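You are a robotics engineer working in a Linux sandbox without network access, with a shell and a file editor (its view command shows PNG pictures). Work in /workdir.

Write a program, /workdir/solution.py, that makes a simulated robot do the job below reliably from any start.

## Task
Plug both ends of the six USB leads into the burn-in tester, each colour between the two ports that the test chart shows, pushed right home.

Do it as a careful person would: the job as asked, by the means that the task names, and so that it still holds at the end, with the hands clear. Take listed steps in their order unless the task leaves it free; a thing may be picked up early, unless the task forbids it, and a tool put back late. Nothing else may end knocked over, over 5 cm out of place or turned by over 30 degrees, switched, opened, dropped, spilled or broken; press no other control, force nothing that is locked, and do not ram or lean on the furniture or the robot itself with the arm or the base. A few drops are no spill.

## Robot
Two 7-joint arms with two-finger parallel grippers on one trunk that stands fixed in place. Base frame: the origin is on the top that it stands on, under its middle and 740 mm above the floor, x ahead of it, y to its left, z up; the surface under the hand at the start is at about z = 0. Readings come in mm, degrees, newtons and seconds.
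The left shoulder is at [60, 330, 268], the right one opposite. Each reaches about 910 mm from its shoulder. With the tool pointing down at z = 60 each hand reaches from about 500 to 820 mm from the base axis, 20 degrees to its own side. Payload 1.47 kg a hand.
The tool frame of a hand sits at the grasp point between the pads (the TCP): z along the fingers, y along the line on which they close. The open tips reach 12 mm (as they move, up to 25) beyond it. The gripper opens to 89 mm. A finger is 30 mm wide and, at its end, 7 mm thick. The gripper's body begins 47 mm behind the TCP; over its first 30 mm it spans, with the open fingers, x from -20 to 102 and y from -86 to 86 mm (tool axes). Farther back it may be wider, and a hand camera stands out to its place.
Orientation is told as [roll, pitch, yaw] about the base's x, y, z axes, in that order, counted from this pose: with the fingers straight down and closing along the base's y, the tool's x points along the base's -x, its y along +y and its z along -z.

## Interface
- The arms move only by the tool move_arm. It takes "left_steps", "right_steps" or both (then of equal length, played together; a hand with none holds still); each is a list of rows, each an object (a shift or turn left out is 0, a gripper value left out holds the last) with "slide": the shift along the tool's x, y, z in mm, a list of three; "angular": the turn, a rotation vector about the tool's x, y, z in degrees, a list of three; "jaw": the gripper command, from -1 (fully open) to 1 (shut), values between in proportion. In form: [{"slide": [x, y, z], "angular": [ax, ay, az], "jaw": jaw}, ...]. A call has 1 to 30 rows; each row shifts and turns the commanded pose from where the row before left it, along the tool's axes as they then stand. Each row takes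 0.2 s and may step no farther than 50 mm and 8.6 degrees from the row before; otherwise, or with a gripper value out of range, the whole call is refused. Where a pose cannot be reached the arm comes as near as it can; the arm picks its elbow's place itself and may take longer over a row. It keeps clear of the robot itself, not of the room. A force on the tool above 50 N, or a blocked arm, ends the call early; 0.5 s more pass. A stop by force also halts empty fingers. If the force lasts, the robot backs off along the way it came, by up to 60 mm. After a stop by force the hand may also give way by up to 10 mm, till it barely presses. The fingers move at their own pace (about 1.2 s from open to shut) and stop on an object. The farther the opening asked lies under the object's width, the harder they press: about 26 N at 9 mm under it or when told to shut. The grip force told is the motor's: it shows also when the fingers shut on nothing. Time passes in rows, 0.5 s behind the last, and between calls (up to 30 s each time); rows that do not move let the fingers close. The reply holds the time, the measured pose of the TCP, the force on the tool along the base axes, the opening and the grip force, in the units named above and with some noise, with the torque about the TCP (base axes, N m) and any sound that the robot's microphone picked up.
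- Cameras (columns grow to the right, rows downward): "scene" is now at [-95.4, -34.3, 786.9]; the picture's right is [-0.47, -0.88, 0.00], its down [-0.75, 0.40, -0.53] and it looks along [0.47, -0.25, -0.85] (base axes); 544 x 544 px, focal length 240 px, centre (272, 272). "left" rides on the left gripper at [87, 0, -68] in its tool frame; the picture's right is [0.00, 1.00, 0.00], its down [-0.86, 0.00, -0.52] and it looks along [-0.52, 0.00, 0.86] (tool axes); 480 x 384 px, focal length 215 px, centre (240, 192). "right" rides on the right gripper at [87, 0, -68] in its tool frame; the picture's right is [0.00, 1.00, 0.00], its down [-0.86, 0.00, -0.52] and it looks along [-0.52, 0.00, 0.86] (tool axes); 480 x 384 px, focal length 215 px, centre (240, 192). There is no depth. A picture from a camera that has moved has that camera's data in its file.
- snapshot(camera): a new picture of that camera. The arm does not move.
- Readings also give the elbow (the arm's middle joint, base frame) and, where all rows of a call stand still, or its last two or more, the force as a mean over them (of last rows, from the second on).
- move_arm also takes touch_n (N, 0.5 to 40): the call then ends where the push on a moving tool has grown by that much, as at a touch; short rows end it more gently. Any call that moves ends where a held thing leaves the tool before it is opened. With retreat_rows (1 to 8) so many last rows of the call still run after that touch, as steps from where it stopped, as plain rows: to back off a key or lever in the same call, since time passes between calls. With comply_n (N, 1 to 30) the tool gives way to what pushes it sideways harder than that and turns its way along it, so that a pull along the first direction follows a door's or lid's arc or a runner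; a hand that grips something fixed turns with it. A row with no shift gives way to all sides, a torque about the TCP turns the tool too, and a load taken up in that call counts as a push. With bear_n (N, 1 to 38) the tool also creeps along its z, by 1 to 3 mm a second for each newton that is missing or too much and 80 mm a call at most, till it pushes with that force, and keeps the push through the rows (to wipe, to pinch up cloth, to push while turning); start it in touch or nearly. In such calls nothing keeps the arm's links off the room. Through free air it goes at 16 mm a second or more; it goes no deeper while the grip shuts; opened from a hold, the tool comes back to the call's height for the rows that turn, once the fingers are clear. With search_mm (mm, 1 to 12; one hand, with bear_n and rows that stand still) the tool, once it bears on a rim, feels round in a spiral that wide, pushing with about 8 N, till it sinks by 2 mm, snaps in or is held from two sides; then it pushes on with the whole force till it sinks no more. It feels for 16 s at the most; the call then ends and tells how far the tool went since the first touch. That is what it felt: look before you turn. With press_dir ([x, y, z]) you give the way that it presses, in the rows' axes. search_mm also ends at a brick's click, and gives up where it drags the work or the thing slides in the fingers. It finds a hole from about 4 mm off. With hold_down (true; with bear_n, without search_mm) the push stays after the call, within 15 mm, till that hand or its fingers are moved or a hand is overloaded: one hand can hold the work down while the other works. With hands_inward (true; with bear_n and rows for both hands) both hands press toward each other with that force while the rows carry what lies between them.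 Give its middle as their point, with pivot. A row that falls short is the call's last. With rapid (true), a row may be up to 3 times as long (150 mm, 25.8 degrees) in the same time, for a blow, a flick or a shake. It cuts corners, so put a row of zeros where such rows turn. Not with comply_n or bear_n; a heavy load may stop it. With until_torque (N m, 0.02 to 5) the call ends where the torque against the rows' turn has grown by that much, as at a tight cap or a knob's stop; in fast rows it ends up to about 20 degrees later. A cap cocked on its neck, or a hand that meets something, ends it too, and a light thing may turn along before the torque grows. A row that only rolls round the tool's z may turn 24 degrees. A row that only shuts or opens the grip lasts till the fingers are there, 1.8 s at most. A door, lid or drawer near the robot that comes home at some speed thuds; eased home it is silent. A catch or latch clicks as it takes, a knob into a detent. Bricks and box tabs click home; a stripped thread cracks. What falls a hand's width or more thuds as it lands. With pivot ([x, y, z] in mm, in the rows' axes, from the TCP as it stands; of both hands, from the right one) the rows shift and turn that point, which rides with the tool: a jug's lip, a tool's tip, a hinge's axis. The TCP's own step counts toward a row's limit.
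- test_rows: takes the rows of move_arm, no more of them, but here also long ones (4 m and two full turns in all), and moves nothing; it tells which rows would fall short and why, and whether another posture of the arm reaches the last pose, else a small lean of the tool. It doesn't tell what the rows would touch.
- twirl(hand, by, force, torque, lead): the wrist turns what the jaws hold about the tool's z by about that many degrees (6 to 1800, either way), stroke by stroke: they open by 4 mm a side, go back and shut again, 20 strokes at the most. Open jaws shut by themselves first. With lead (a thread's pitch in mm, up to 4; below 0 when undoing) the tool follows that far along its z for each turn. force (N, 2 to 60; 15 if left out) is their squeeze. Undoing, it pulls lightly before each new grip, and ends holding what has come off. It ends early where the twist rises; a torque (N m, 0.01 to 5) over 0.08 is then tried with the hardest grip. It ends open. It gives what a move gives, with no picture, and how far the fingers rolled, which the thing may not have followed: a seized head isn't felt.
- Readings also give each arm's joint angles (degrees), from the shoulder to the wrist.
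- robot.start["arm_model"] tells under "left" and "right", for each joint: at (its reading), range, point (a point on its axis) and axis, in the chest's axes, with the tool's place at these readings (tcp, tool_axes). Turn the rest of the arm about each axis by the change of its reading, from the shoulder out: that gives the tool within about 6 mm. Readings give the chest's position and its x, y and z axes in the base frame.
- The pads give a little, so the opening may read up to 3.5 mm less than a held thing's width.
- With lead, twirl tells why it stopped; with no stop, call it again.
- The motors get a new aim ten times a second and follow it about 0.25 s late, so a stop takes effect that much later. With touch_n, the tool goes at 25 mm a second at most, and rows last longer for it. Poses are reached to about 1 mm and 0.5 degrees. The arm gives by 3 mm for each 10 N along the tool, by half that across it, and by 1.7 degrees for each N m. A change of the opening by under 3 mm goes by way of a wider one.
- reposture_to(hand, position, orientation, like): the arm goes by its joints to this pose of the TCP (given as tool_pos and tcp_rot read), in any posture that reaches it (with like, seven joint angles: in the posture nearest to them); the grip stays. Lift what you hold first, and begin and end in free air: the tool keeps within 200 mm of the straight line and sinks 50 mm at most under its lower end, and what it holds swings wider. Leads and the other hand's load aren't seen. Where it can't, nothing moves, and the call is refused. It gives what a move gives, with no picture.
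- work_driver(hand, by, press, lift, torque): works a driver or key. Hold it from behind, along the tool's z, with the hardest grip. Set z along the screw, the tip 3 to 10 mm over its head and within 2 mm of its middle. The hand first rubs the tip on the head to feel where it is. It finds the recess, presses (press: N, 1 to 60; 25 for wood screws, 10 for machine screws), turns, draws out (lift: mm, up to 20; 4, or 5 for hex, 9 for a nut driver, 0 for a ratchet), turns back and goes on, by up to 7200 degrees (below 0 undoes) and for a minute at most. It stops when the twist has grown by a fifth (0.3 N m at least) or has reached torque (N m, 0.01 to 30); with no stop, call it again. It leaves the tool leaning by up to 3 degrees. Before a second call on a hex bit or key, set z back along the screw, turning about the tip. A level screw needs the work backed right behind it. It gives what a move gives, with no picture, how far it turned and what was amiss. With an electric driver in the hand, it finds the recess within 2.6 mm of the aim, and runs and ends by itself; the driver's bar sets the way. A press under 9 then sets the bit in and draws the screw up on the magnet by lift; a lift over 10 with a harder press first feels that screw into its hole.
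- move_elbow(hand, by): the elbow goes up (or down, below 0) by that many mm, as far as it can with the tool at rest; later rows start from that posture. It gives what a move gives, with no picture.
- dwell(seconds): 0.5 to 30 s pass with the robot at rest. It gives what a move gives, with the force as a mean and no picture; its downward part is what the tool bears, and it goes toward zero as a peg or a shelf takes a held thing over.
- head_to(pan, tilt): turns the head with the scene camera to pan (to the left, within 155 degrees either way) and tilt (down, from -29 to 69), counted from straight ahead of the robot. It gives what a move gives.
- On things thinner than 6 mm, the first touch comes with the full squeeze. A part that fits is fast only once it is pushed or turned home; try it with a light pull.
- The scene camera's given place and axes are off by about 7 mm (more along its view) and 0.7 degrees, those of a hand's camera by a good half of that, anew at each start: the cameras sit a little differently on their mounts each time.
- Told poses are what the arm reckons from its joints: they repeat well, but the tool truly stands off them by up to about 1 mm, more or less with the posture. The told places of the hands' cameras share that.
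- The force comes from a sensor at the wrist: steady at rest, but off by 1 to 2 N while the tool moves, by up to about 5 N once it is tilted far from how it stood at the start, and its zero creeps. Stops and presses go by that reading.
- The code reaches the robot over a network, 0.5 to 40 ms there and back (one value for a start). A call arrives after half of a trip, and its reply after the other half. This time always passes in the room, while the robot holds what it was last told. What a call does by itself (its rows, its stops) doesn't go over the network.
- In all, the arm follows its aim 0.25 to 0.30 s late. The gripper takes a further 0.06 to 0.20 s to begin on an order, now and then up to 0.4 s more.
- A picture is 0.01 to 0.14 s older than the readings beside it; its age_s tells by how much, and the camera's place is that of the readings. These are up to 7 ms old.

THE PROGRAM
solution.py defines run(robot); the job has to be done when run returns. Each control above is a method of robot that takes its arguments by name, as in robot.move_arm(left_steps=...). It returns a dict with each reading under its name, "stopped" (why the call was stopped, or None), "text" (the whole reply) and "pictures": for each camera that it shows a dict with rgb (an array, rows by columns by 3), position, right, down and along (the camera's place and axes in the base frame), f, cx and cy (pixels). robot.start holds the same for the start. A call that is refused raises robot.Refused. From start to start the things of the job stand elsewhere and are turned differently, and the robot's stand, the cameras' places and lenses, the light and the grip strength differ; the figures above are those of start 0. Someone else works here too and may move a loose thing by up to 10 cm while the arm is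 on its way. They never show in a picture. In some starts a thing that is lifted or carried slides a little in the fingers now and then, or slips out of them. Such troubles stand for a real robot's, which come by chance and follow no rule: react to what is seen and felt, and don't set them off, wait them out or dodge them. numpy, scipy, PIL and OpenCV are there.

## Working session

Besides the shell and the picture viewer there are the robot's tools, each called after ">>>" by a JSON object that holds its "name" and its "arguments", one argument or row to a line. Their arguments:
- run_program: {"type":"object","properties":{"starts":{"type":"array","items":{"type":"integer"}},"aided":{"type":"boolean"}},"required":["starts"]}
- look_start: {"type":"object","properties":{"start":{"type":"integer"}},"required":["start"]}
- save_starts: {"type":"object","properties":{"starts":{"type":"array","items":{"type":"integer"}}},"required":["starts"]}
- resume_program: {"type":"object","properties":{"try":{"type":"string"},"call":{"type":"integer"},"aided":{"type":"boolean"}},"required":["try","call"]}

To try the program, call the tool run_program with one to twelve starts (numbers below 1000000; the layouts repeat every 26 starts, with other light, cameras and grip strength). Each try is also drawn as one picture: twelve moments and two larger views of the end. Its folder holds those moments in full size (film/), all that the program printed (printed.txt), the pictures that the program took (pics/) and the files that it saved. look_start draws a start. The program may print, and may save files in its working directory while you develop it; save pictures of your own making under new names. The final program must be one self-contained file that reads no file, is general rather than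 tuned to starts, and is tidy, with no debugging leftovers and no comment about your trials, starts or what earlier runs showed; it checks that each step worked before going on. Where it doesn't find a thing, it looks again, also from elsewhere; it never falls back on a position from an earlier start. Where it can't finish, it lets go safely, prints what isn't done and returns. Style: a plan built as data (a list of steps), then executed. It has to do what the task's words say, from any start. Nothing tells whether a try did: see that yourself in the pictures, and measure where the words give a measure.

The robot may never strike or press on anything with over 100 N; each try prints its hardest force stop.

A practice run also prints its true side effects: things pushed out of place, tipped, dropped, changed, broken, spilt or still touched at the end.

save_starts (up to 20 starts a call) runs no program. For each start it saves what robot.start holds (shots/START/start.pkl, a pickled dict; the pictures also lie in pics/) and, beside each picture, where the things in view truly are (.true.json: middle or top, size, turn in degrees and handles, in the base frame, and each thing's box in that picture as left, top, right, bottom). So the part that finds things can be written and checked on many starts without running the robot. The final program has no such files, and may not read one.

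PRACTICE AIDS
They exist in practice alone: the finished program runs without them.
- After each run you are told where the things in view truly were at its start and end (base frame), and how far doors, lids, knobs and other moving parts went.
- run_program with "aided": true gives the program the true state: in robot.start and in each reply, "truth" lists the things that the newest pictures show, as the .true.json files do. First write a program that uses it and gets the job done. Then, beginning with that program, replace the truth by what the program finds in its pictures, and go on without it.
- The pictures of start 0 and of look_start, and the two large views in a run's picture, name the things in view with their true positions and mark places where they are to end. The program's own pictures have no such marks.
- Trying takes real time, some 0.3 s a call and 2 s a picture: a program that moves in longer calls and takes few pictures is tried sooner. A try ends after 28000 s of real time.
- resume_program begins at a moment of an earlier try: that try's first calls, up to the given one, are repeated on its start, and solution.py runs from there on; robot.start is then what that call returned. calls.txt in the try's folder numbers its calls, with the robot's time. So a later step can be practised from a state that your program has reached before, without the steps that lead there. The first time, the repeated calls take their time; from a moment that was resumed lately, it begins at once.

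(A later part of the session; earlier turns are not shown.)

```bash
cd /workdir && cat src/p1_base.py src/p2_kin.py
```

```text
"""Plugs the six USB leads into the burn-in tester as the test chart shows.

The right arm does the work. Lengths are in mm, in the base frame unless said otherwise.
"""
from copy import copy
from dataclasses import dataclass, field, replace
from itertools import product

import cv2
import numpy as np
from scipy import ndimage, sparse
from scipy.optimize import least_squares, linear_sum_assignment
from scipy.sparse.csgraph import dijkstra
from scipy.spatial.distance import cdist
from scipy.spatial.transform import Rotation

cv2.setNumThreads(1)

X, Y, Z = np.eye(3)
COLOURS = ("red", "yellow", "green", "blue", "white", "black")


@dataclass(frozen=True)
class Kind:
    """One of a lead's two plugs, and the row of ports that takes it."""
    name: str
    body: tuple    # length, width, thickness of the moulding
    shell: tuple   # the same of the metal end
    row: float     # the row's place across the tester
    labels: str


WIDE = Kind("wide", (23.0, 16.0, 8.4), (12.0, 12.0, 4.5), 24.0, "123456")
SLIM = Kind("slim", (22.0, 12.3, 7.0), (7.0, 8.3, 2.6), -24.0, "ABCDEF")
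CABLE_LENGTH = 240.0
CABLE_RADIUS = 2.0
TESTER_SIZE = np.array([240.0, 120.0, 50.0])
PORT_COLUMNS = np.arange(6) * 38.0 - 95.0
CHART_SIZE = (420.0, 305.0)
CHART_LEAN = 30.0
MAT_SIZE = np.array([340.0, 570.0])
FINGER_REACH = 25.7        # of the nearly shut fingers, beyond the TCP
FINGER_HALF_WIDTH = 15.0
CAMERA_PLACE = np.array([86.3, 0.0, -66.4])    # in the tool frame
CAMERA_AXES = np.array([[0.0, -0.857, -0.515], [1.0, 0.0, 0.0], [0.0, -0.515, 0.857]])


class Trouble(Exception):
    """A step did not work out; the text says why."""


class NoWay(Trouble):
    """The arm has no room for a move, and has not begun it."""


class Caught(Trouble):
    """A lead does not come along."""


# ---------------------------------------------------------------- geometry

def unit(v):
    v = np.asarray(v, float)
    return v / np.maximum(np.linalg.norm(v, axis=-1, keepdims=True), 1e-9)


def norm(v):
    return np.linalg.norm(v, axis=-1)


def turn(axis, degrees):
    return Rotation.from_rotvec(np.asarray(axis) * np.radians(degrees)).as_matrix()


def rotvec(matrix):
    return Rotation.from_matrix(matrix).as_rotvec()


def heading(v):
    return float(np.degrees(np.arctan2(v[1], v[0])))


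def toward(degrees):
    return np.array([np.cos(np.radians(degrees)), np.sin(np.radians(degrees)), 0.0])


def wrap(degrees):
    return (degrees + 180.0) % 360.0 - 180.0


def box_distance(points, low, high):
    """Signed distance from points to an axis-aligned box."""
    d = np.maximum(np.asarray(low) - points, points - np.asarray(high))
    return norm(np.maximum(d, 0)) + np.minimum(d.max(-1), 0)


class Pose:
    """A frame: its origin p and its axes, the columns of R."""

    def __init__(self, p=(0, 0, 0), R=np.eye(3)):
        self.p, self.R = np.array(p, float), np.array(R, float)

    def __matmul__(self, other):
        return Pose(self.out(other.p), self.R @ other.R)

    def out(self, points):
        return np.asarray(points, float) @ self.R.T + self.p

    def into(self, points):
        return (np.asarray(points, float) - self.p) @ self.R

    def inverse(self):
        return Pose(-self.p @ self.R, self.R.T)

    def shifted(self, by):
        return Pose(self.p + by, self.R)

    def nudged(self, six):
        """Shifted (mm) and turned (degrees) along its own axes."""
        return self @ Pose(six[:3], Rotation.from_rotvec(np.radians(six[3:])).as_matrix())

    def gap(self, other):
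        """Distance (mm) and angle (degrees) to another pose."""
        return float(norm(other.p - self.p)), float(np.degrees(norm(rotvec(self.R.T @ other.R))))

    def part_way(self, other, part):
        return Pose(self.p + part * (other.p - self.p), self.R @ Rotation.from_rotvec(part * rotvec(self.R.T @ other.R)).as_matrix())

    def steps_to(self, other, mm, degrees):
        """Evenly spaced poses on the straight way to another pose, ending with it."""
        far, angle = self.gap(other)
        count = max(1, int(np.ceil(max(far / mm, angle / degrees))))
        return [self.part_way(other, k / count) for k in range(1, count)] + [other]


def subdivide(start, waypoints, mm, degrees):
    poses = [start]
    for pose in waypoints:
        poses += poses[-1].steps_to(pose, mm, degrees)
    return poses[1:]


def hand_axes(facing, lean=0.0):
    """Tool axes with the camera's side, and the tips by `lean` degrees, toward the heading `facing`."""
    return turn(Z, facing) @ turn(Y, -lean) @ np.diag([1.0, -1.0, -1.0])


def sight(target, distance, facing, slant, aside=0.0):
    """A tool pose whose camera sees a target clear of the fingers, slanting from the vertical toward `facing`."""
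    axes = hand_axes(facing, slant + 15)
    return Pose(target - distance * hand_axes(facing, slant)[:, 2] + axes @ (aside * Y - CAMERA_PLACE), axes)


class View:
    """A picture with the pose of its camera (x right, y down, z along the sight)."""

    def __init__(self, picture, shift=np.zeros(3), mount=np.zeros(6)):
        self.rgb = np.asarray(picture["rgb"], np.float32)
        self.f, self.centre = picture["f"], np.array([picture["cx"], picture["cy"]]) - 0.5
        axes = np.column_stack([picture["right"], picture["down"], picture["along"]])
        self.told = Pose(picture["position"] + shift, Rotation.from_matrix(axes).as_matrix())
        self.pose = self.told.nudged(mount)
        self.free = np.ones(self.rgb.shape[:2], np.float32)    # 0 where the hand hides the scene

    def project(self, points):
        local = self.pose.into(points)
        return self.centre + self.f * local[..., :2] / np.maximum(local[..., 2:], 1.0)

    def ray(self, pixels):
        flat = (np.asarray(pixels, float) - self.centre) / self.f
        return unit(np.concatenate([flat, np.ones_like(flat[..., :1])], -1) @ self.pose.R.T)

    def at_height(self, pixels, z):
        ray = self.ray(pixels)
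        return self.pose.p + ray * (z - self.pose.p[2]) / np.minimum(ray[..., 2:], -1e-3)

    def sample(self, points, image=None):
        """The picture's (or a like-sized image's) values at a 2-D array of points."""
        pixels = np.clip(self.project(points), -99, 9999).astype(np.float32)
        return cv2.remap(self.rgb if image is None else image, pixels, None, cv2.INTER_LINEAR)

    def shows(self, points):
        return self.sample(points, self.free) > 0.99


def grid(xs, ys, z=0.0):
    """Points laid out as an image: columns along xs, rows along ys."""
    x, y = np.meshgrid(xs, ys)
    return np.dstack([x, y, np.full_like(x, z, dtype=float)])


# ---------------------------------------------------------------- the arm's shape and the room

# Balls that cover the arm: link, the joint they are measured from, offset with all joints at zero, radius.
ARM_BALLS = (
    (1, 1, (0, -10, 0), 52), (1, 1, (0, 35, 0), 52), (2, 1, (0, 85, 0), 52), (2, 1, (0, 85, 70), 48),
    (2, 1, (0, 55, 140), 52), (2, 1, (0, 0, 180), 52), (3, 1, (15, 0, 240), 50), (3, 3, (0, 15, 0), 50),
    (3, 3, (0, -35, 0), 50), (4, 3, (0, -88, 0), 48), (4, 3, (-35, -88, 60), 45), (4, 3, (-70, -70, 120), 52),
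    (4, 3, (-77, -10, 140), 52), (5, 3, (-77, 0, 200), 46), (5, 5, (0, -35, -75), 50), (5, 5, (0, -55, 0), 42),
    (6, 5, (0, 0, 0), 44), (6, 5, (-76, 0, -20), 44), (6, 5, (-76, 0, 40), 42), (6, 5, (-76, 0, 90), 42))
SHOULDER_BALLS, WRIST_BALLS = slice(0, 7), slice(14, None)
FINGER_BALLS = 12


def hand_balls(opening):
    """Rows of centre (tool frame), radius and wanted margin of balls that cover the hand; the fingers come last."""
    half = opening / 2
    balls = [(0, 0, -112, 40, 4), (60, 0, -100, 12, 4)]
    for s in (-1, 1):
        balls += [(0, s * 20, -68, 23, 4), (0, s * (38 + 0.7 * half), -57, 19, 4), (0, s * (36 + 0.7 * half), -82, 20, 4),
                  (87, s * 8, -62, 17, 5), (87, s * 8, -76, 17, 5), (6, s * (half + 13), -32, 13, 2), (-6, s * (half + 13), -32, 13, 2)]
    for s in (-1, 1):
        for t in (-1, 1):
            balls += [(t * 12, s * (half + 3.5), 22.5, 4, 1), (t * 9, s * (half + 7), 4, 8, 1), (t * 9, s * (half + 7), -13, 8, 1)]
    return np.array(balls, float)


# Space left to the workplace on the left, from the mat's middle: near and far x, least y, height.
NEIGHBOURS = ((-48, 162, 311, 30), (-36, 160, 318, 58), (40, 160, 318, 88), (-140, 400, 328, 30), (-140, 400, 400, 85))


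@dataclass
class Room:
    """What the arm has to keep clear of, as far as it has been seen."""
    mat: np.ndarray          # middle of the work mat
    floor: float = 0.0       # nothing goes lower
    chart: Pose = None       # x along its foot, y up its face
    tester: Pose = None      # middle of its top, x along the rows, y toward the numbers
    plugged: list = field(default_factory=list)    # places of the filled ports on the tester
    other_arm: tuple = None  # centres and radii of its balls, while it is near
    shy: bool = False        # in passing, the hand also keeps clear of the leads

    @property
    def wall_y(self):
        return self.mat[1] - 347

    def distance(self, points):
        """From points to the nearest thing that stands on the bench or beside it."""
        x, y, _ = np.moveaxis(points, -1, 0)
        found = [y - self.wall_y, min(self.mat[1] + 500, 270) - y]
        found += [box_distance(points - self.mat, (near, right, -50), (far, 900, top)) for near, far, right, top in NEIGHBOURS]
        if self.chart is not None:
            local = self.chart.into(points)
            found.append(box_distance(local, (-CHART_SIZE[0] / 2, -99, -130), (CHART_SIZE[0] / 2, CHART_SIZE[1] + 5, 0)))
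            found.append(box_distance(local, (-900, -99, -130), (self.chart.p[1] - self.mat[1] - 357, CHART_SIZE[1] + 5, 15)))
            found.append(self.chart.p[0] + 215 - x)
        if self.tester is not None:
            local = self.tester.into(points)
            found.append(box_distance(local, TESTER_SIZE * (-0.5, -0.5, -2), TESTER_SIZE * (0.5, 0.5, 0)))
            found += [box_distance(local, (u - 8, v - 4, -9), (u + 8, v + 4, 27)) for u, v in self.plugged]
            if self.shy and self.plugged:
                columns = [u for u, _ in self.plugged]
                found.append(box_distance(local, (min(columns) - 25, -50, -9), (max(columns) + 25, 50, 135)))
        return np.minimum.reduce(found)

    def takes_hand(self, pose, opening):
        """Whether the hand by itself has room at a pose."""
        balls = hand_balls(opening)
        return (self.distance(pose.out(balls[:, :3])) >= balls[:, 3] + balls[:, 4]).all()


class Kinematics:
    """An arm's model. Postures are rows of seven angles in radians."""

    def __init__(self, start, side):
        model, chest = start["arm_model"][side], np.array(start["chest position"])
        self.limits = np.radians(model["range"]).T
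        self._set(np.array(model["point"]) + chest, unit(model["axis"]), np.array(model["tcp"]) + chest,
                  Rotation.from_matrix(np.array(model["tool_axes"]).T).as_matrix())
        p, R, points, axes, _ = self.forward(-np.radians([model["at"]]))
        self._set(points[0], axes[0], p[0], R[0])
        self.base, self.mirror = self.points[0] * (1, 1, 0), np.array([1, 1 if side == "right" else -1, 1])
        self.random = np.random.default_rng(0)

    def _set(self, points, axes, tcp, tool_axes):
        self.points, self.axes, self.tcp, self.tool_axes = points, axes, tcp, tool_axes
        self.skews = [np.cross(np.eye(3), a) for a in axes]

    def forward(self, q):
        """The tool's place and axes, the joints' points and axes, and each link's motion."""
        R, t = np.tile(np.eye(3), (len(q), 1, 1)), np.zeros((len(q), 3))
        sin, versin = np.sin(q)[..., None, None], 1 - np.cos(q)[..., None, None]
        points, axes, links = [], [], []
        for i, K in enumerate(self.skews):
            points.append(R @ self.points[i] + t)
            axes.append(R @ self.axes[i])
            R = R @ (np.eye(3) + sin[:, i] * K + versin[:, i] * (K @ K))
            t = points[-1] - R @ self.points[i]
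            links.append((R, t))
        return R @ self.tcp + t, R @ self.tool_axes, np.stack(points, 1), np.stack(axes, 1), links

    def pose(self, q):
        p, R = self.forward(q[None])[:2]
        return Pose(p[0], R[0])

    def solve(self, q, pose, rounds):
        """Moves postures to a pose by the least joint motion, as the arm does; also gives how far each stays off."""
        for k in range(rounds + 1):
            p, R, points, axes, _ = self.forward(q)
            error = np.hstack([(pose.p - p) / 300, rotvec(pose.R @ R.transpose(0, 2, 1))])
            if k == rounds:
                return q, norm(error) * 300
            Jt = np.concatenate([np.cross(axes, p[:, None] - points) / 300, axes], 2)
            step = (Jt @ np.linalg.solve(Jt.transpose(0, 2, 1) @ Jt + 2e-4 * np.eye(6), error[..., None]))[..., 0]
            q = np.clip(q + step / np.maximum(1, norm(step) / 0.7)[:, None], *self.limits)

    def solve_from(self, shapes, pose):
        """Like `solve`, from rough postures whose first and last joints are yet to be turned toward the pose."""
        q = shapes.copy()
        start, goal = (self.forward(q)[0] - self.base).T, (pose.p - self.base).T
        q[:, 0] = (np.arctan2(goal[1], goal[0]) - np.arctan2(start[1], start[0])) * self.mirror[1]
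        _, R, _, axes, _ = self.forward(q)
        q[:, 6] = (rotvec(pose.R @ R.transpose(0, 2, 1)) * axes[:, 6]).sum(1)
        return self.solve(q, pose, 14)

    def postures(self, pose, near, count):
        """Different postures that reach a pose, elbow up."""
        seeds = self.random.uniform(np.radians([-100, -60, -100, 60, -170, -70, -170]),
                                    np.radians([100, 60, 100, 170, 170, 120, 170]), (count, 7))
        seeds[0] = near
        seeds[1:8] = near + self.random.normal(0, 0.4, (7, 7))
        q, miss = self.solve(np.clip(seeds, *self.limits), pose, 22)
        q = q[(miss < 0.5) & (np.abs(q[:, :3]) < np.radians([115, 85, 115])).all(1) & (self.slack(q) > 4)]
        return q[np.unique(np.round(q / 0.12), axis=0, return_index=True)[1]]

    def reaches(self, poses, room, opening, count=16):
        """For each of many poses, a quick estimate of the most room that a posture has there."""
        best = np.full(len(poses), -99.0)
        index = np.repeat([i for i, pose in enumerate(poses) if room.takes_hand(pose, opening)], count).astype(int)
        if len(index):
            targets = Pose([poses[i].p for i in index], [poses[i].R for i in index])
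            q = np.radians([(0, 10, bend, 140, roll, 30 if abs(roll) < 90 else -30, 0) for bend in (-45, -10, 10, 45) for roll in (-140, -30, 30, 140)])
            q, miss = self.solve_from(np.tile(q, (len(index) // count, 1)), targets)
            np.maximum.at(best, index, np.where(miss < 0.5, np.minimum(self.clearance(q, room, opening), self.slack(q) - 6), -99))
        return best

    def balls(self, q, opening):
        """The centres, for each posture, and the radii of the balls that cover arm and hand."""
        p, R, _, _, links = self.forward(q)
        hand = hand_balls(opening)
        arm = [links[link - 1][0] @ (self.points[joint] + self.mirror * offset) + links[link - 1][1] for link, joint, offset, _ in ARM_BALLS]
        centres = np.concatenate([np.stack(arm, 1), hand[:, :3] @ R.transpose(0, 2, 1) + p[:, None]], 1)
        return centres, np.r_[[ball[3] for ball in ARM_BALLS], hand[:, 3]]

    def clearance(self, q, room, opening):
        """How much room each posture has left beyond the wanted margins (below 0: too little)."""
        centres, radii = self.balls(q, opening)
        padded = radii + np.r_[[0] * 4, [14] * (len(ARM_BALLS) - 7), [6] * 3, hand_balls(opening)[:, 4]]
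        outer, outer_radii = centres[:, WRIST_BALLS], radii[WRIST_BALLS]
        column = np.dstack([outer[..., :2] - self.base[:2], np.maximum(outer[..., 2] - self.points[0][2], 0)])
        among = norm(outer[:, :, None] - centres[:, None, SHOULDER_BALLS]) - radii[SHOULDER_BALLS]
        above = centres[..., 2] - room.floor - padded
        found = [room.distance(centres) - padded,
                 above - 25 if room.shy else above[:, :-FINGER_BALLS],
                 norm(column) - outer_radii - 64,
                 among.min(2) - outer_radii - 32,
                 box_distance(centres, (-110, -25, 0), (-25, 25, 900)) - padded - 10,
                 box_distance(centres, (-60, -45, 0), (45, 45, 130)) - padded - 5]
        if room.other_arm is not None:
            between = cdist(centres.reshape(-1, 3), room.other_arm[0]).reshape(*centres.shape[:2], -1) - room.other_arm[1] - padded[:, None]
            between[:, -FINGER_BALLS:, -FINGER_BALLS:] += 20
            found.append(between.min(2) - (8 if room.shy else 0))
        return np.minimum.reduce([d.min(1) for d in found])

    def swivel(self, q):
        """How far the elbow stands out to the side."""
        points = self.forward(q)[2] - self.base
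        return np.abs((points[:, 3] * unit(np.cross(points[:, 5], Z))).sum(1))

    def slack(self, q):
        """Degrees to the nearest joint limit."""
        return np.degrees(np.minimum(q - self.limits[0], self.limits[1] - q).min(-1))

    def follow(self, q, start, legs, opening):
        """Plays a way from each of some postures. Gives the last postures and a grade: below 0 it fails.

        A leg of the way is a list of poses and the room as it will be by then.
        """
        q, grade = q.copy(), np.full(len(q), 30.0)
        for waypoints, room in legs:
            alive = np.flatnonzero(grade >= 0)
            if not len(alive):
                break
            trail, marks = [q[alive]], [grade[alive]]
            for start in subdivide(start, waypoints, 30, 8):
                reached, miss = self.solve(trail[-1], start, 2)
                marks += [30 - 15 * miss, 38 - np.degrees(np.abs(reached - trail[-1]).max(1)), self.slack(reached) - 4]
                trail.append(reached)
            clear = self.clearance(np.concatenate(trail[1:]), room, opening).reshape(-1, len(alive)).min(0)
            q[alive], grade[alive] = trail[-1], np.minimum.reduce([*marks, np.minimum(3 * clear, 8 + clear)])
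        return q, grade

    def route(self, start, goal, room, opening):
        """Postures that lead from one posture to another through free air, the tool staying high; or None."""
        ends = np.array([start, goal])
        least, lowest = min(25.0, self.clearance(ends, room, opening).min() - 1), self.forward(ends)[0][:, 2].min() - 40

        def free(a, b):
            line = np.linspace(a, b, 2 + int(np.abs(b - a).max() / 0.06))
            p, R = self.forward(line)[:2]
            return lowest < p[:, 2].min() and p[:, 2].max() < 545 and R[:, 2, 2].max() < -0.2 and self.clearance(line, room, opening).min() >= least

        if free(start, goal):
            return [goal]
        trees = [[[start]], [[goal]]]
        for k in range(500):
            grown, other = trees[k % 2], trees[1 - k % 2]
            aim = start + self.random.random() * (goal - start) + self.random.normal(0, 0.25 + k / 400, 7)
            aim = np.clip(aim, self.limits[0] + 0.1, self.limits[1] - 0.1)
            branch = min(grown, key=lambda path: norm(path[-1] - aim))
            aim = branch[-1] + (aim - branch[-1]) * min(1, self.random.uniform(0.3, 2) / norm(aim - branch[-1]))
            if not free(branch[-1], aim):
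                continue
            grown.append(branch + [aim])
            facing = min(other, key=lambda path: norm(path[-1] - aim))
            if free(aim, facing[-1]):
                path = grown[-1] + facing[::-1]
                path, short = path[::-1] if k % 2 else path, []
                while len(path) > 1:
                    path = path[next(i for i in range(len(path) - 1, 0, -1) if i == 1 or free(path[0], path[i])):]
                    short.append(path[0])
                return short
        return None
```

```bash
cd /workdir && cat src/p3_arm.py
```

```text
# ---------------------------------------------------------------- moving the arm

TOOL_AT_ZERO = np.diag([-1.0, 1.0, -1.0])
OPEN = 22.0            # the fingers' opening on the way to a plug
FREE_HEIGHT = 280.0    # of the TCP, clear of all that is on the bench


def read_pose(reply, side):
    return Pose(reply[side + "_tool_pos"], Rotation.from_euler("xyz", reply[side + "_tcp_rot"], degrees=True).as_matrix() @ TOOL_AT_ZERO)


def pose_arguments(pose):
    return {"position": pose.p.tolist(), "orientation": Rotation.from_matrix(pose.R @ TOOL_AT_ZERO).as_euler("xyz", degrees=True).tolist()}


def rows_along(start, poses):
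    return [{"slide": a.into(b.p).tolist(), "angular": np.degrees(rotvec(a.R.T @ b.R)).tolist()}
            for a, b in zip([start] + poses, poses)]


def raised(pose, height):
    return pose.shifted(max(0.0, height - pose.p[2]) * Z)


def jaw_row(opening):
    return {"jaw": float(np.clip(1 - opening / 44.5, -1, 1))}


@dataclass
class Approach:
    """One way for the right arm to go about a piece of work."""
    pose: Pose       # where it begins, in free air
    legs: list       # the way on from there
    detail: object   # what the work needs to know of this choice
    height: float = FREE_HEIGHT    # at which the hand travels there


class Arm:
    """The right arm with its gripper and camera."""

    def __init__(self, robot, room):
        self.robot, self.room, self.reply = robot, room, robot.start
        self.model = Kinematics(robot.start, "right")
        self.aim = self.pose    # the commanded pose
        self.camera_shift = self.pose.out(CAMERA_PLACE) - robot.start["pictures"]["right"]["position"]
        self.mount = np.zeros(6)    # how the camera sits off its told pose
        self.asked_opening, self.heard = None, []

    @property
    def pose(self):
        return read_pose(self.reply, "right")

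    @property
    def posture(self):
        return np.radians(self.reply["right_joint angles"])

    @property
    def opening(self):
        return self.reply["right_width"]

    @property
    def force(self):
        return np.array(self.reply.get("right_mean force", self.reply["right_wrist_force"]))

    def note(self, reply):
        self.reply = reply
        if reply.get("heard"):
            self.heard.append(str(reply["heard"]))
        return reply["stopped"]

    def move(self, *waypoints, mm=35.0, degrees=8.0, touch=None, settle=0):
        """Goes straight through the waypoints at so many mm and degrees a row. Tells whether a touch ended it."""
        poses = subdivide(self.aim, waypoints, mm, degrees) + [waypoints[-1]] * settle
        options = {} if touch is None else {"touch_n": touch}
        for i in range(0, len(poses), 30):
            part = poses[i:i + 30]
            stopped = self.note(self.robot.move_arm(right_steps=rows_along(self.aim, part), **options))
            if stopped and "as much as was asked" in stopped:
                here = self.pose
                self.aim = min([self.aim] + subdivide(self.aim, part, 0.25, 0.25), key=lambda pose: np.hypot(*pose.gap(here)))
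                return True
            self.aim = part[-1]
            far, angle = self.aim.gap(self.pose)
            if stopped or far > 6 + 0.4 * norm(self.force) or angle > 5:
                self.aim = self.pose
                raise Trouble(f"the arm fell short of its way ({stopped or 'out of reach'})")
        return False

    def shift(self, by, **options):
        return self.move(self.aim.shifted(by), **options)

    def press(self, direction, newtons, rows=6, **options):
        """Bears in a direction with a force; the commanded pose is then unknown until `relax`."""
        return self.note(self.robot.move_arm(right_steps=[{}] * rows, bear_n=newtons,
                                              press_dir=(direction @ self.pose.R).tolist(), **options))

    def relax(self, unloaded):
        """Gives way till the force is about what it was in free air."""
        for _ in range(5):
            push = self.force - unloaded
            if norm(push) < 3.5:
                break
            self.note(self.robot.move_arm(right_steps=[{"slide": (push * (0.12, 0.12, 0.27) @ self.pose.R).tolist()}, {}]))
        self.aim = self.pose

    def grip(self, opening):
        if opening != self.asked_opening:
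            self.note(self.robot.move_arm(right_steps=[jaw_row(opening)]))
        self.asked_opening = opening
        return self.opening

    def rest(self, seconds=0.5):
        self.note(self.robot.dwell(seconds=seconds))

    def grade(self, *legs):
        return self.model.follow(self.posture[None], self.aim, legs, self.opening)[1][0]

    def ways_out(self, pose, height):
        """Ways from a pose up into the open, well away from the robot and the wall."""
        base, high = self.model.base, raised(pose, height)
        out = np.maximum(pose.p, (150, self.room.wall_y + 200, 0)) * (1, 1, 0) - base
        for reach in ((310, 480), (380, 400)):
            end = Pose(base + unit(out) * np.clip(norm(out), *reach) + high.p[2] * Z, pose.R)
            yield from ([high, end], [pose.part_way(high, 0.5), end], [end])

    def rise(self, height):
        """Goes up into the open, as near to a height as its posture allows."""
        for part in (1, 0.75, 0.5, 0):
            ways = list(self.ways_out(self.aim, self.aim.p[2] + part * (height - self.aim.p[2])))
            grades = np.minimum([self.grade((way, self.room)) for way in ways], 10)
            if grades.max() >= min(0, self.grade(([self.aim], self.room)) - 1):
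                return self.move(*ways[np.argmax(grades)], mm=48)

    def keep_clear(self, balls):
        """Steps aside from where the other arm is going to be."""
        swept, best = replace(self.room, other_arm=balls, shy=True), (-np.inf, self.aim)
        for shift in sorted(product((0, 60, 120), (0, -60, 60, -120), (0, 60, -60)), key=norm):
            q, grade = self.model.follow(self.posture[None], self.aim, [([self.aim.shifted(shift)], self.room)], self.opening)
            margin = min(grade[0], self.model.clearance(q, swept, self.opening)[0])
            best = max(best, (margin, self.aim.shifted(shift)), key=lambda pair: pair[0])
            if margin > 3:
                break
        self.move(best[1])

    def take_posture(self, goal):
        """Goes to a posture by the joints, round the things of the room."""
        route = []
        for _ in range(30):
            route = route or self.model.route(self.posture, goal, replace(self.room, shy=True), self.opening)
            if route is None:
                break
            part = 1 / (1 + int(np.abs(route[0] - self.posture)[:6].max() / 0.8))
            q = self.posture + part * (route[0] - self.posture)
            pose = self.model.pose(q)
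            try:
                stopped = self.note(self.robot.reposture_to(hand="right", **pose_arguments(pose), like=np.degrees(q).tolist()))
            except self.robot.Refused:
                break
            self.aim = self.pose if stopped else pose
            if stopped:
                raise Trouble(f"the arm was stopped ({stopped})")
            route = route[1:] if part == 1 else route
            if not route:
                return
            if np.abs(q - self.posture).max() > 0.3:
                route = []
        raise NoWay("no free way for the arm")

    def plan_entry(self, pose, legs, height):
        """The grade, the posture in the open and the way from there that suit a pose and the legs after it best."""
        model, shy, best = self.model, replace(self.room, shy=True), (-np.inf, -1.0, None, None)
        if not all(room.takes_hand(p, self.opening) for poses, room in [([pose], shy), *legs] for p in poses):
            return best[1:]
        q = model.postures(pose, self.posture, 400)
        grade = model.follow(q, pose, [([pose], shy), *legs], self.opening)[1]
        q, grade = q[grade >= 0], grade[grade >= 0]
        for way in self.ways_out(pose, height) if len(q) else ():
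            outside, onward = model.follow(q, pose, [(way, shy)], self.opening)
            whole = np.minimum.reduce([grade, onward, model.clearance(outside, shy, self.opening)])
            merit = np.minimum(whole, 16) - 100 * (whole < 0) - 0.8 * norm(outside - self.posture) - model.swivel(q) / 40
            i = np.argmax(merit)
            if merit[i] > best[0]:
                best = merit[i], whole[i], outside[i], way[::-1] + [pose]
            if best[1] >= min(10, grade.max() - 1):
                break
        return best[1:]

    def go(self, pose, *legs, height=FREE_HEIGHT, least=0):
        """Goes to a pose in free air, in a posture from which it can go on along the legs with at least some grade."""
        shy, plan = replace(self.room, shy=True), None
        ways = [[pose], [raised(self.aim, height), raised(pose, height), pose]]
        if not shy.takes_hand(pose, self.opening):
            raise NoWay("no room for the hand")
        for attempt in range(4):
            grades = [self.grade((way, shy), *legs) for way in ways]
            way = ways[np.argmax(np.minimum(grades, 10))]
            if max(grades) < 10:
                plan = plan or self.plan_entry(pose, legs, height)
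            if max(grades) >= (10 if plan is None else max(least, plan[0] - 4) if attempt == 0 else 0):
                return self.move(*way, mm=48, settle=2)
            if plan[0] < least:
                break
            self.rise(height)
            self.take_posture(plan[1])
            ways = [[pose], plan[2]]
        raise NoWay("the arm cannot get there")

    def enter(self, approaches):
        """Goes to the beginning of the first approach that it has room for, and gives that one's detail."""
        for way in approaches:
            try:
                self.go(way.pose, *way.legs, height=way.height, least=2)
                return way.detail
            except NoWay:
                continue
        raise NoWay("the arm has no room for it")

    def could_enter(self, approaches, room, opening=OPEN):
        trial = copy(self)
        trial.room, trial.reply = room, dict(self.reply, right_width=opening)
        return any(trial.plan_entry(way.pose, way.legs, way.height)[0] >= 6 for way in approaches)

    def look(self):
        view = View(self.robot.snapshot(camera="right")["pictures"]["right"], self.camera_shift, self.mount)
        half = self.opening / 2
        for s in (-1, 1):
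            for near, far, low, high, x in ((-1.5, 9, 5, 28, 17), (-1.5, 16, -25, 12, 17), (-1.5, 22, -45, -17, 21), (10, 75, -55, -26, 18)):
                corners = [(a, s * (half + b), c) for a in (-x, x) for b in (near, far) for c in (low, high)]
                cv2.fillConvexPoly(view.free, cv2.convexHull(view.project(self.pose.out(corners)).astype(np.int32)), 0)
        view.free[335:] = 0
        return view


class LeftHand:
    """The left hand, which holds a lead by the front of its slim plug. Its poses are told as those of that plug."""

    GRIP = Pose((FINGER_HALF_WIDTH - 4.5, 9 - FINGER_REACH, 0), np.column_stack([X, -Z, Y]))    # in the plug's frame
    HEIGHT = 440.0
    PARKED = 15.0    # the arm's heading when it is out of the way

    def __init__(self, arm):
        self.arm, self.robot, self.model = arm, arm.robot, Kinematics(arm.robot.start, "left")
        self.aim = self.pose

    @property
    def pose(self):
        return read_pose(self.arm.reply, "left") @ self.GRIP.inverse()

    @property
    def opening(self):
        return self.arm.reply["left_width"]

    @property
    def force(self):
        return np.array(self.arm.reply["left_wrist_force"])

    def station(self, place, height=HEIGHT, dip=0.0, reach=(560, 850)):
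        """The pose over a place, or as near as suits the arm, with the arm pointing straight at it."""
        out = (place - self.model.base) * (1, 1, 0)
        return Pose(self.model.base + unit(out) * np.clip(norm(out), *reach) + height * Z, turn(Z, heading(out) - 90) @ turn(Y, dip))

    def drawn_in(self, bearing):
        return self.station(self.model.base + toward(bearing), 510, reach=(440, 440))

    def bearing(self, pose):
        return heading(pose.p - self.model.base)

    def posture(self, pose):
        tool = pose @ self.GRIP
        return self.model.solve_from(np.radians([[0, 10, 0, 125, 0, -50 - 100 * tool.R[2, 2], 0]]), tool)[0][0]

    def shape(self, *poses):
        """Balls that cover the arm at all of these poses."""
        centres, radii = self.model.balls(np.array([self.posture(pose) for pose in poses]), 12.0)
        return centres.reshape(-1, 3), np.tile(radii, len(poses))

    def _note(self, reply, aim):
        stopped, self.aim = self.arm.note(reply), aim
        if stopped or aim.gap(self.pose)[0] > 10 + norm(self.force):
            self.aim = self.pose
            raise Trouble(f"the left arm fell short of its way ({stopped or 'out of reach'})")

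    def rows(self, poses):
        return rows_along(self.aim @ self.GRIP, [pose @ self.GRIP for pose in poses])

    def move(self, *waypoints, mm=35.0):
        poses = subdivide(self.aim, waypoints, mm, 7) + [waypoints[-1]]
        for i in range(0, len(poses), 30):
            self._note(self.robot.move_arm(left_steps=self.rows(poses[i:i + 30])), poses[i:i + 30][-1])

    def move_with_right(self, pose, waypoints, mm=18.0):
        """Goes to a pose while the right hand goes through its waypoints."""
        arm = self.arm
        right = subdivide(arm.aim, waypoints, mm, 7)
        left = [self.aim.part_way(pose, (k + 1) / len(right)) for k in range(len(right))]
        for i in range(0, len(right), 30):
            reply = self.robot.move_arm(left_steps=self.rows(left[i:i + 30]), right_steps=rows_along(arm.aim, right[i:i + 30]))
            arm.aim = read_pose(reply, "right") if reply["stopped"] else right[i:i + 30][-1]
            self._note(reply, left[i:i + 30][-1])

    def grip(self, opening):
        self._note(self.robot.move_arm(left_steps=[jaw_row(opening)]), self.aim)
        return self.opening

    def swing(self, pose):
        """Goes to a pose by the joints, which also sets the elbow upright."""
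        self._note(self.robot.reposture_to(hand="left", **pose_arguments(pose @ self.GRIP), like=np.degrees(self.posture(pose)).tolist()), pose)

    def glide(self, *postures):
        """Goes by rows the way that the hand takes when the joints turn evenly from each posture to the next."""
        line = np.concatenate([np.linspace(a, b, 5)[1:] for a, b in zip(postures, postures[1:])])
        self.move(*(self.model.pose(q) @ self.GRIP.inverse() for q in line), mm=44)

    def get_ready(self):
        self.grip(24)
        self.move(Pose((420, 120, 440), self.aim.R), mm=44)
        self.glide(np.radians(self.arm.reply["left_joint angles"]), self.posture(self.drawn_in(self.PARKED)))
        self.swing(self.drawn_in(self.PARKED))

    def way_in(self, pose):
        """The poses by which it comes to a station, and leaves it."""
        return [self.drawn_in(self.bearing(pose) + 25), self.drawn_in(self.bearing(pose)), pose @ Pose((9, -40, 0)), pose]

    def come(self, pose):
        _, drawn_in, before, _ = self.way_in(pose)
        self.arm.room.other_arm = self.shape(pose)
        self.swing(drawn_in)
        self.move(before, mm=44)
        self.move(pose @ Pose(8 * X), pose @ Pose(8 * X), pose, mm=15)

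    def park(self):
        _, drawn_in, before, _ = self.way_in(self.aim)
        self.move(self.aim @ Pose(6 * X), before, before, drawn_in, mm=44)
        self.swing(self.drawn_in(self.PARKED))
        self.arm.room.other_arm = None
```

```bash
cd /workdir && cat src/p7_survey.py src/p8b_drag.py
```

```text
# ---------------------------------------------------------------- getting to know the workplace

class Bench:
    """The workplace as the right hand's camera finds it."""

    def __init__(self, robot):
        self.robot = robot
        self.mat, _ = find_mat([View(picture) for picture in robot.start["pictures"].values()])
        self.room = Room(self.mat, floor=60.0, chart=chart_pose(self.mat + 180 * X))
        self.arm = Arm(robot, self.room)
        self.left = LeftHand(self.arm)
        self.tint = None        # of the right hand's camera
        self.columns = None     # of the ports, by colour and kind of plug
        self.home = None        # where the tester belongs, once it has been moved
        self.loose = list(COLOURS)
        self.leads = {}         # how the loose leads were last seen to lie
        self.stirred = set(COLOURS)    # those that may have moved since

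    def photograph(self, choices):
        """Takes pictures from the first of some series of poses that the arm has room for."""
        for poses in choices:
            try:
                self.arm.go(poses[0], (poses, replace(self.room, shy=True)))
            except NoWay:
                continue
            views = [self.arm.look()]
            for pose in poses[1:]:
                self.arm.move(pose, mm=48, settle=2)
                views.append(self.arm.look())
            return views
        raise NoWay("no room for the camera")

    def read_chart(self):
        for aside in (0, 60, -60):
            middle = self.room.chart.out((0, 170, 0))
            view, = self.photograph([sight(middle, 300, 0, slant, aside)] for slant in (35, 20, 5))
            chart, score = find_chart(view, self.mat + 190 * X)
            self.columns = read_chart(view, chart) if score > 0.3 else None
            if self.columns:
                self.room.chart = chart
                return
        raise Trouble("the chart cannot be read")

    def find_tester(self):
        self.arm.grip(0)
        self.arm.shift(max(0, 390 - self.arm.aim.p[2]) * Z)
        for place in (self.mat, self.mat + 120 * Y, self.mat - 120 * Y):
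            view, = self.photograph([sight(place, 400, 0, slant)] for slant in (-10, -25))
            tester, score = search_tester(view, place, 170, range(-150, -29, 3))
            if score > 0.4:
                self.room.tester, self.room.floor = tester, 0.0
                return
        raise Trouble("the tester is not to be seen")

    def calibrate(self):
        """Finds how the camera sits on the hand, from the tester's marks seen from several sides."""
        views = []
        for distance, facing, slant, aside in ((200, 0, -30, 0), (170, 0, 15, 0), (160, 50, -5, 40), (190, 90, -20, 0),
                                               (160, -50, -5, -40), (190, -90, -20, 0), (260, 0, -10, 0)):
            try:
                views += self.photograph([[sight(self.room.tester.p, distance, facing, slant, aside)]])
            except NoWay:
                continue
        tester = self.room.tester
        for _ in range(2):
            tester, self.arm.mount, agree = fit_tester(views, tester, self.arm.mount)
        if agree < 40:
            raise Trouble("the tester's marks are not clear")
        self.room.tester, self.tint = tester, camera_tint(views, self.mat)

    def evidence(self, view, colour):
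        view.bench = bench_pixels(view, self.room)
        return Evidence(view, likeness(view, colour, self.tint, 40))

    def survey_leads(self):
        views = []
        for offset in ((200, 170), (30, 170), (-150, 170), (-150, -170), (30, -170), (200, -170)):
            try:
                views += self.photograph([sight(self.mat + (*offset, 0), 320, 0, slant, aside)] for slant in (0, -15, -30, -40) for aside in (0, -60))
            except NoWay:
                continue
        for view in views:
            view.bench = bench_pixels(view, self.room)
        self.leads, self.stirred = find_leads(views, self.loose, self.tint, self.room), set()

    def lead(self, colour):
        """A loose lead as it lies now."""
        if colour in self.stirred or colour not in self.leads:
            self.survey_leads()
        if colour not in self.leads:
            raise Trouble("the lead is not to be seen")
        return self.leads[colour]

    def other_discs(self, colour):
        return np.concatenate([[(0, 999, 0, 0)]] + [lead.discs() for other, lead in self.leads.items() if other != colour])

    def locate_lying(self, colour, kind, near):
        span, evidence = np.arange(-30, 31, 2.0), [self.evidence(view, colour) for view in self.views_of(near, 170, (12, 30), 3)]
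        points = np.stack([grid(span + near[0], span + near[1], z) for z in np.arange(2, 30, 2.0)])
        return find_plug(evidence, kind, np.r_[plug_places(evidence, points, 3), [near]], LYING, 0.1)

    def locate_hanging(self, colour, views, expected):
        if colour != "white":
            return find_hanging_plug([self.evidence(view, colour) for view in views], expected)
        return find_hanging_plug([Evidence(view, paleness(view, self.tint), 0.1) for view in views], expected)

    def track_tester(self, view):
        """Checks in a picture that the tester stands where it did, and follows it if not. Tells whether it has moved."""
        known = self.room.tester
        tester, _, agree = fit_tester([view], known)
        if agree < 6:
            rough, score = search_tester(view, known.p, 110, heading(known.R[:, 0]) + np.arange(-30, 31, 3))
            tester, _, agree = fit_tester([view], rough)
        moved = agree >= 6 and norm(tester.out([(-95, 0, 0), (95, 0, 0)]) - known.out([(-95, 0, 0), (95, 0, 0)])).max() > 2
        self.room.tester = tester if moved else known
        return moved

    def check_tester(self):
        """Measures anew where the tester stands."""
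        for reach in (20, 170):
            known, views = self.room.tester, []
            for facings in ((0, 20, -20), (50, 80, 30), (-50, -80, -30)):
                try:
                    views += self.photograph([sight(known.p, far, facing, slant)] for far in (220, 300, 360) for facing in facings for slant in (-15, -30))
                except NoWay:
                    continue
            for view in views:
                rough, _ = search_tester(view, known.p, reach, heading(known.R[:, 0]) + np.arange(-30, 31, 3))
                tester, _, agree = fit_tester(views, rough)
                if agree >= 14:
                    self.room.tester = tester
                    return views
            self.find_tester()
        raise Trouble("the tester's marks are not clear")

    def views_of(self, target, distance, slants, count, height=FREE_HEIGHT):
        """Pictures of a place from several directions, at these angles from the vertical."""
        arm, shy, outward = self.arm, replace(self.room, shy=True), heading(target - self.arm.model.base)
        choices, views, taken = [], [], []
        for slant, side in product(slants, range(0, 360, 30)):
            direction = turn(Z, outward + side) @ turn(Y, slant) @ Z
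            if self.room.distance(target + np.outer(np.arange(20, distance, 10), direction)).min() < 5:
                continue
            for far, facing, lean in product((1, 1.3), (0, -35, 35, -70, 70), (0, -15, 15, -30)):
                axes = hand_axes(outward + facing, lean)
                right, down, along = -direction @ axes @ CAMERA_AXES
                pose = Pose(target + far * distance * direction - axes @ CAMERA_PLACE, axes)
                if abs(right) < 0.7 * along and -0.6 * along < down < 0.4 * abs(right) - 0.12 * along and shy.takes_hand(pose, arm.opening):
                    choices.append((pose, direction, 40 * far + abs(facing) / 10))

        def merit(choice):
            pose, direction, cost = choice
            return min([50] + [60 * norm(direction - other) for other in taken]) - cost - np.dot(arm.aim.gap(pose), (0.02, 0.1))

        while choices and len(views) < count:
            choices.sort(key=merit, reverse=True)
            chosen = next((choice for choice in choices[:40] if arm.grade(([choice[0]], shy)) >= 3), None)
            try:
                if chosen:
                    arm.move(chosen[0], mm=48, settle=2)
                else:
                    chosen = choices[0]
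                    arm.go(chosen[0], height=height, least=3)
            except NoWay:
                choices = [choice for choice in choices if norm(choice[0].p - chosen[0].p) > 25]
                continue
            views.append(arm.look())
            taken.append(chosen[1])
            choices = [choice for choice in choices if norm(choice[1] - chosen[1]) > 0.25]
        if len(views) < 2:
            raise NoWay("no room for the camera")
        return views


# ---------------------------------------------------------------- drawing a lead within reach

def finger_room(grip, opening, discs):
    """How far some discs stay from the ground that the fingers sweep as they shut."""
    tips = Pose(grip.out(FINGER_REACH * Z), turn(Z, heading(grip.R[:, 1]) + 90))
    half = np.array([FINGER_HALF_WIDTH, opening / 2 + 7])
    return (box_distance(tips.into(discs[:, :3])[:, :2], -half, half) - discs[:, 3]).min()


def upright_grips(plug):
    """The two upright grips on the rear of a lying slim plug, which leave its front to the left hand."""
    flat = Pose(plug.out(-15 * X), turn(Z, heading(plug.R[:, 0])))
    return [flat @ Pose((-9, 0, 23), hand_axes(facing)) for facing in (180, 0)]


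def set_down_fingers(arm, grip):
    """Lowers the fingers till their tips are just clear of the bench."""
    arm.move(grip.shifted(16 * Z), mm=20, settle=2)
    if arm.move(grip.shifted(-2.5 * Z), mm=3, touch=3):
        arm.shift(1.5 * Z)
    else:
        arm.move(grip.shifted(-1 * Z))


def pinches(bench, colour):
    """The grips in which the arm can pinch a lead on the bench: (awkwardness, point of the path, pose, opening), the best first."""
    path, others, found = bench.leads[colour].path, bench.other_discs(colour), []
    for index in (1, *range(8, LEAD_POINTS - 8, 3), LEAD_POINTS - 2):
        along = unit(path[min(index + 3, LEAD_POINTS - 1)] - path[max(index - 3, 0)])
        opening, rolls = (15.0, (0, 6, -6)) if 1 < index < LEAD_POINTS - 2 else (20.0 if index == 1 else 24.0, (0, 7, -7, 13, -13))
        for flip, lean, roll in product((0, 180), (0, -25, 25), rolls):
            axes = turn(along, roll) @ hand_axes(heading(along) + flip, lean)
            tip = path[index] * (1, 1, 0) + (opening / 2 + 7) * abs(np.sin(np.radians(roll))) * Z
            grip = Pose(tip - axes @ (-np.sign(lean) * FINGER_HALF_WIDTH, 0, FINGER_REACH), axes)
            if finger_room(grip, opening, others) > 1:
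                found.append((2.5 * index + 2 * abs(lean) + 0.6 * roll ** 2, index, grip, opening))
    margins = bench.arm.model.reaches([grip for _, _, grip, _ in found], bench.room, 18)
    found = [(cost + 3 * max(10 - margin, 0), *rest) for (cost, *rest), margin in zip(found, margins) if margin > 0]
    return sorted(found, key=lambda pinch: pinch[0])


def remoteness(bench, colour):
    """A function that tells how far a place of the slim plug is from those where it can be picked up (below 0: among them)."""
    step, others, axes = 25.0, bench.other_discs(colour), bench.leads[colour].plug(SLIM).R
    points = bench.mat + grid(np.arange(-250, 126, step), np.arange(-275, 276, step), 3.0)
    grips = [grip for point in points.reshape(-1, 3) for angle in (-20, 20) for grip in upright_grips(Pose(point, axes @ turn(Z, angle)) @ Pose(11 * X))]
    grips = [grip if grip.R[:, 0] @ (grip.p - bench.arm.model.base) > -100 and finger_room(grip, OPEN, others) > 4 else Pose(-999 * Y) for grip in grips]
    good = np.pad((bench.arm.model.reaches(grips, bench.room, OPEN) > 4).reshape(*points.shape[:2], 2, 2).any(3).all(2), 6)
    field = step * (ndimage.distance_transform_edt(~good) - np.minimum(ndimage.distance_transform_edt(good), 1.5) + good - 0.5)
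    return lambda place: ndimage.map_coordinates(field, (place - points[0, 0])[1::-1, None] / step + 6, order=1, mode="nearest")[0]


def drag_ways(bench, colour):
    """The approaches for drawing a lead so that its slim plug can be picked up, the most promising first."""
    lead, room, remote, plans, tried = bench.leads[colour], bench.room, remoteness(bench, colour), [], []
    shifts = [shift for shift in grid(*[np.arange(-200, 201, 20.0)] * 2).reshape(-1, 3) if 15 < norm(shift) < 210]

    def crowding(path):
        gaps = np.minimum.reduce([room.distance(path), norm(path - bench.arm.model.base) - 65, path[:, 0] - 20])
        return np.maximum(20 - gaps[[0, -1]], 0).sum() + max(6 - gaps.min(), 0)

    for awkwardness, index, grip, opening in pinches(bench, colour):
        if len(tried) < 10 and not any(abs(index - i) < 6 and grip.gap(pose)[1] < 20 for i, pose in tried):
            tried.append((index, grip))
            for shift in shifts:
                after = lead.dragged(index, shift)
                cost = awkwardness + 0.6 * norm(shift) + 5 * remote(after.path[0]) + 2.5 * crowding(after.path)
                plans.append((cost, grip, shift, opening, after))
    plans = [plan for plan in sorted(plans, key=lambda plan: plan[0])[:1200]
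             if all(room.takes_hand(plan[1].shifted(part * plan[2]), plan[3]) for part in (1, 0.25, 0.5, 0.75))][:400]
    margins = bench.arm.model.reaches([grip.shifted(shift) for _, grip, shift, _, _ in plans], room, OPEN)
    offered = []
    for (_, grip, shift, opening, after), margin in zip(plans, margins):
        if margin > 2 and offered.count(grip) < 3:
            offered.append(grip)
            yield Approach(grip.shifted(70 * Z), [([grip, grip.shifted(shift), grip.shifted(shift + 90 * Z)], room)], (grip, shift, opening, after))


def drag(bench, colour):
    arm = bench.arm
    arm.grip(18)
    grip, shift, opening, after = arm.enter(drag_ways(bench, colour))
    bench.stirred = set(bench.loose)
    arm.grip(opening)
    set_down_fingers(arm, grip)
    arm.grip(0)
    NOTE(colour, 'drag', arm.opening, grip.p.round(), grip.R[:, 2], shift, '->', after.path[0].round(), 'call', arm.robot.n)
    low = arm.aim
    caught = arm.move(low.shifted(10 * Z), low.shifted(shift + 10 * Z), low.shifted(shift + 2 * Z), mm=8, touch=6)
    arm.grip(opening + 4)
    arm.shift(90 * Z)
    bench.leads[colour] = after
    if caught:
        raise Caught("the lead is caught")
```

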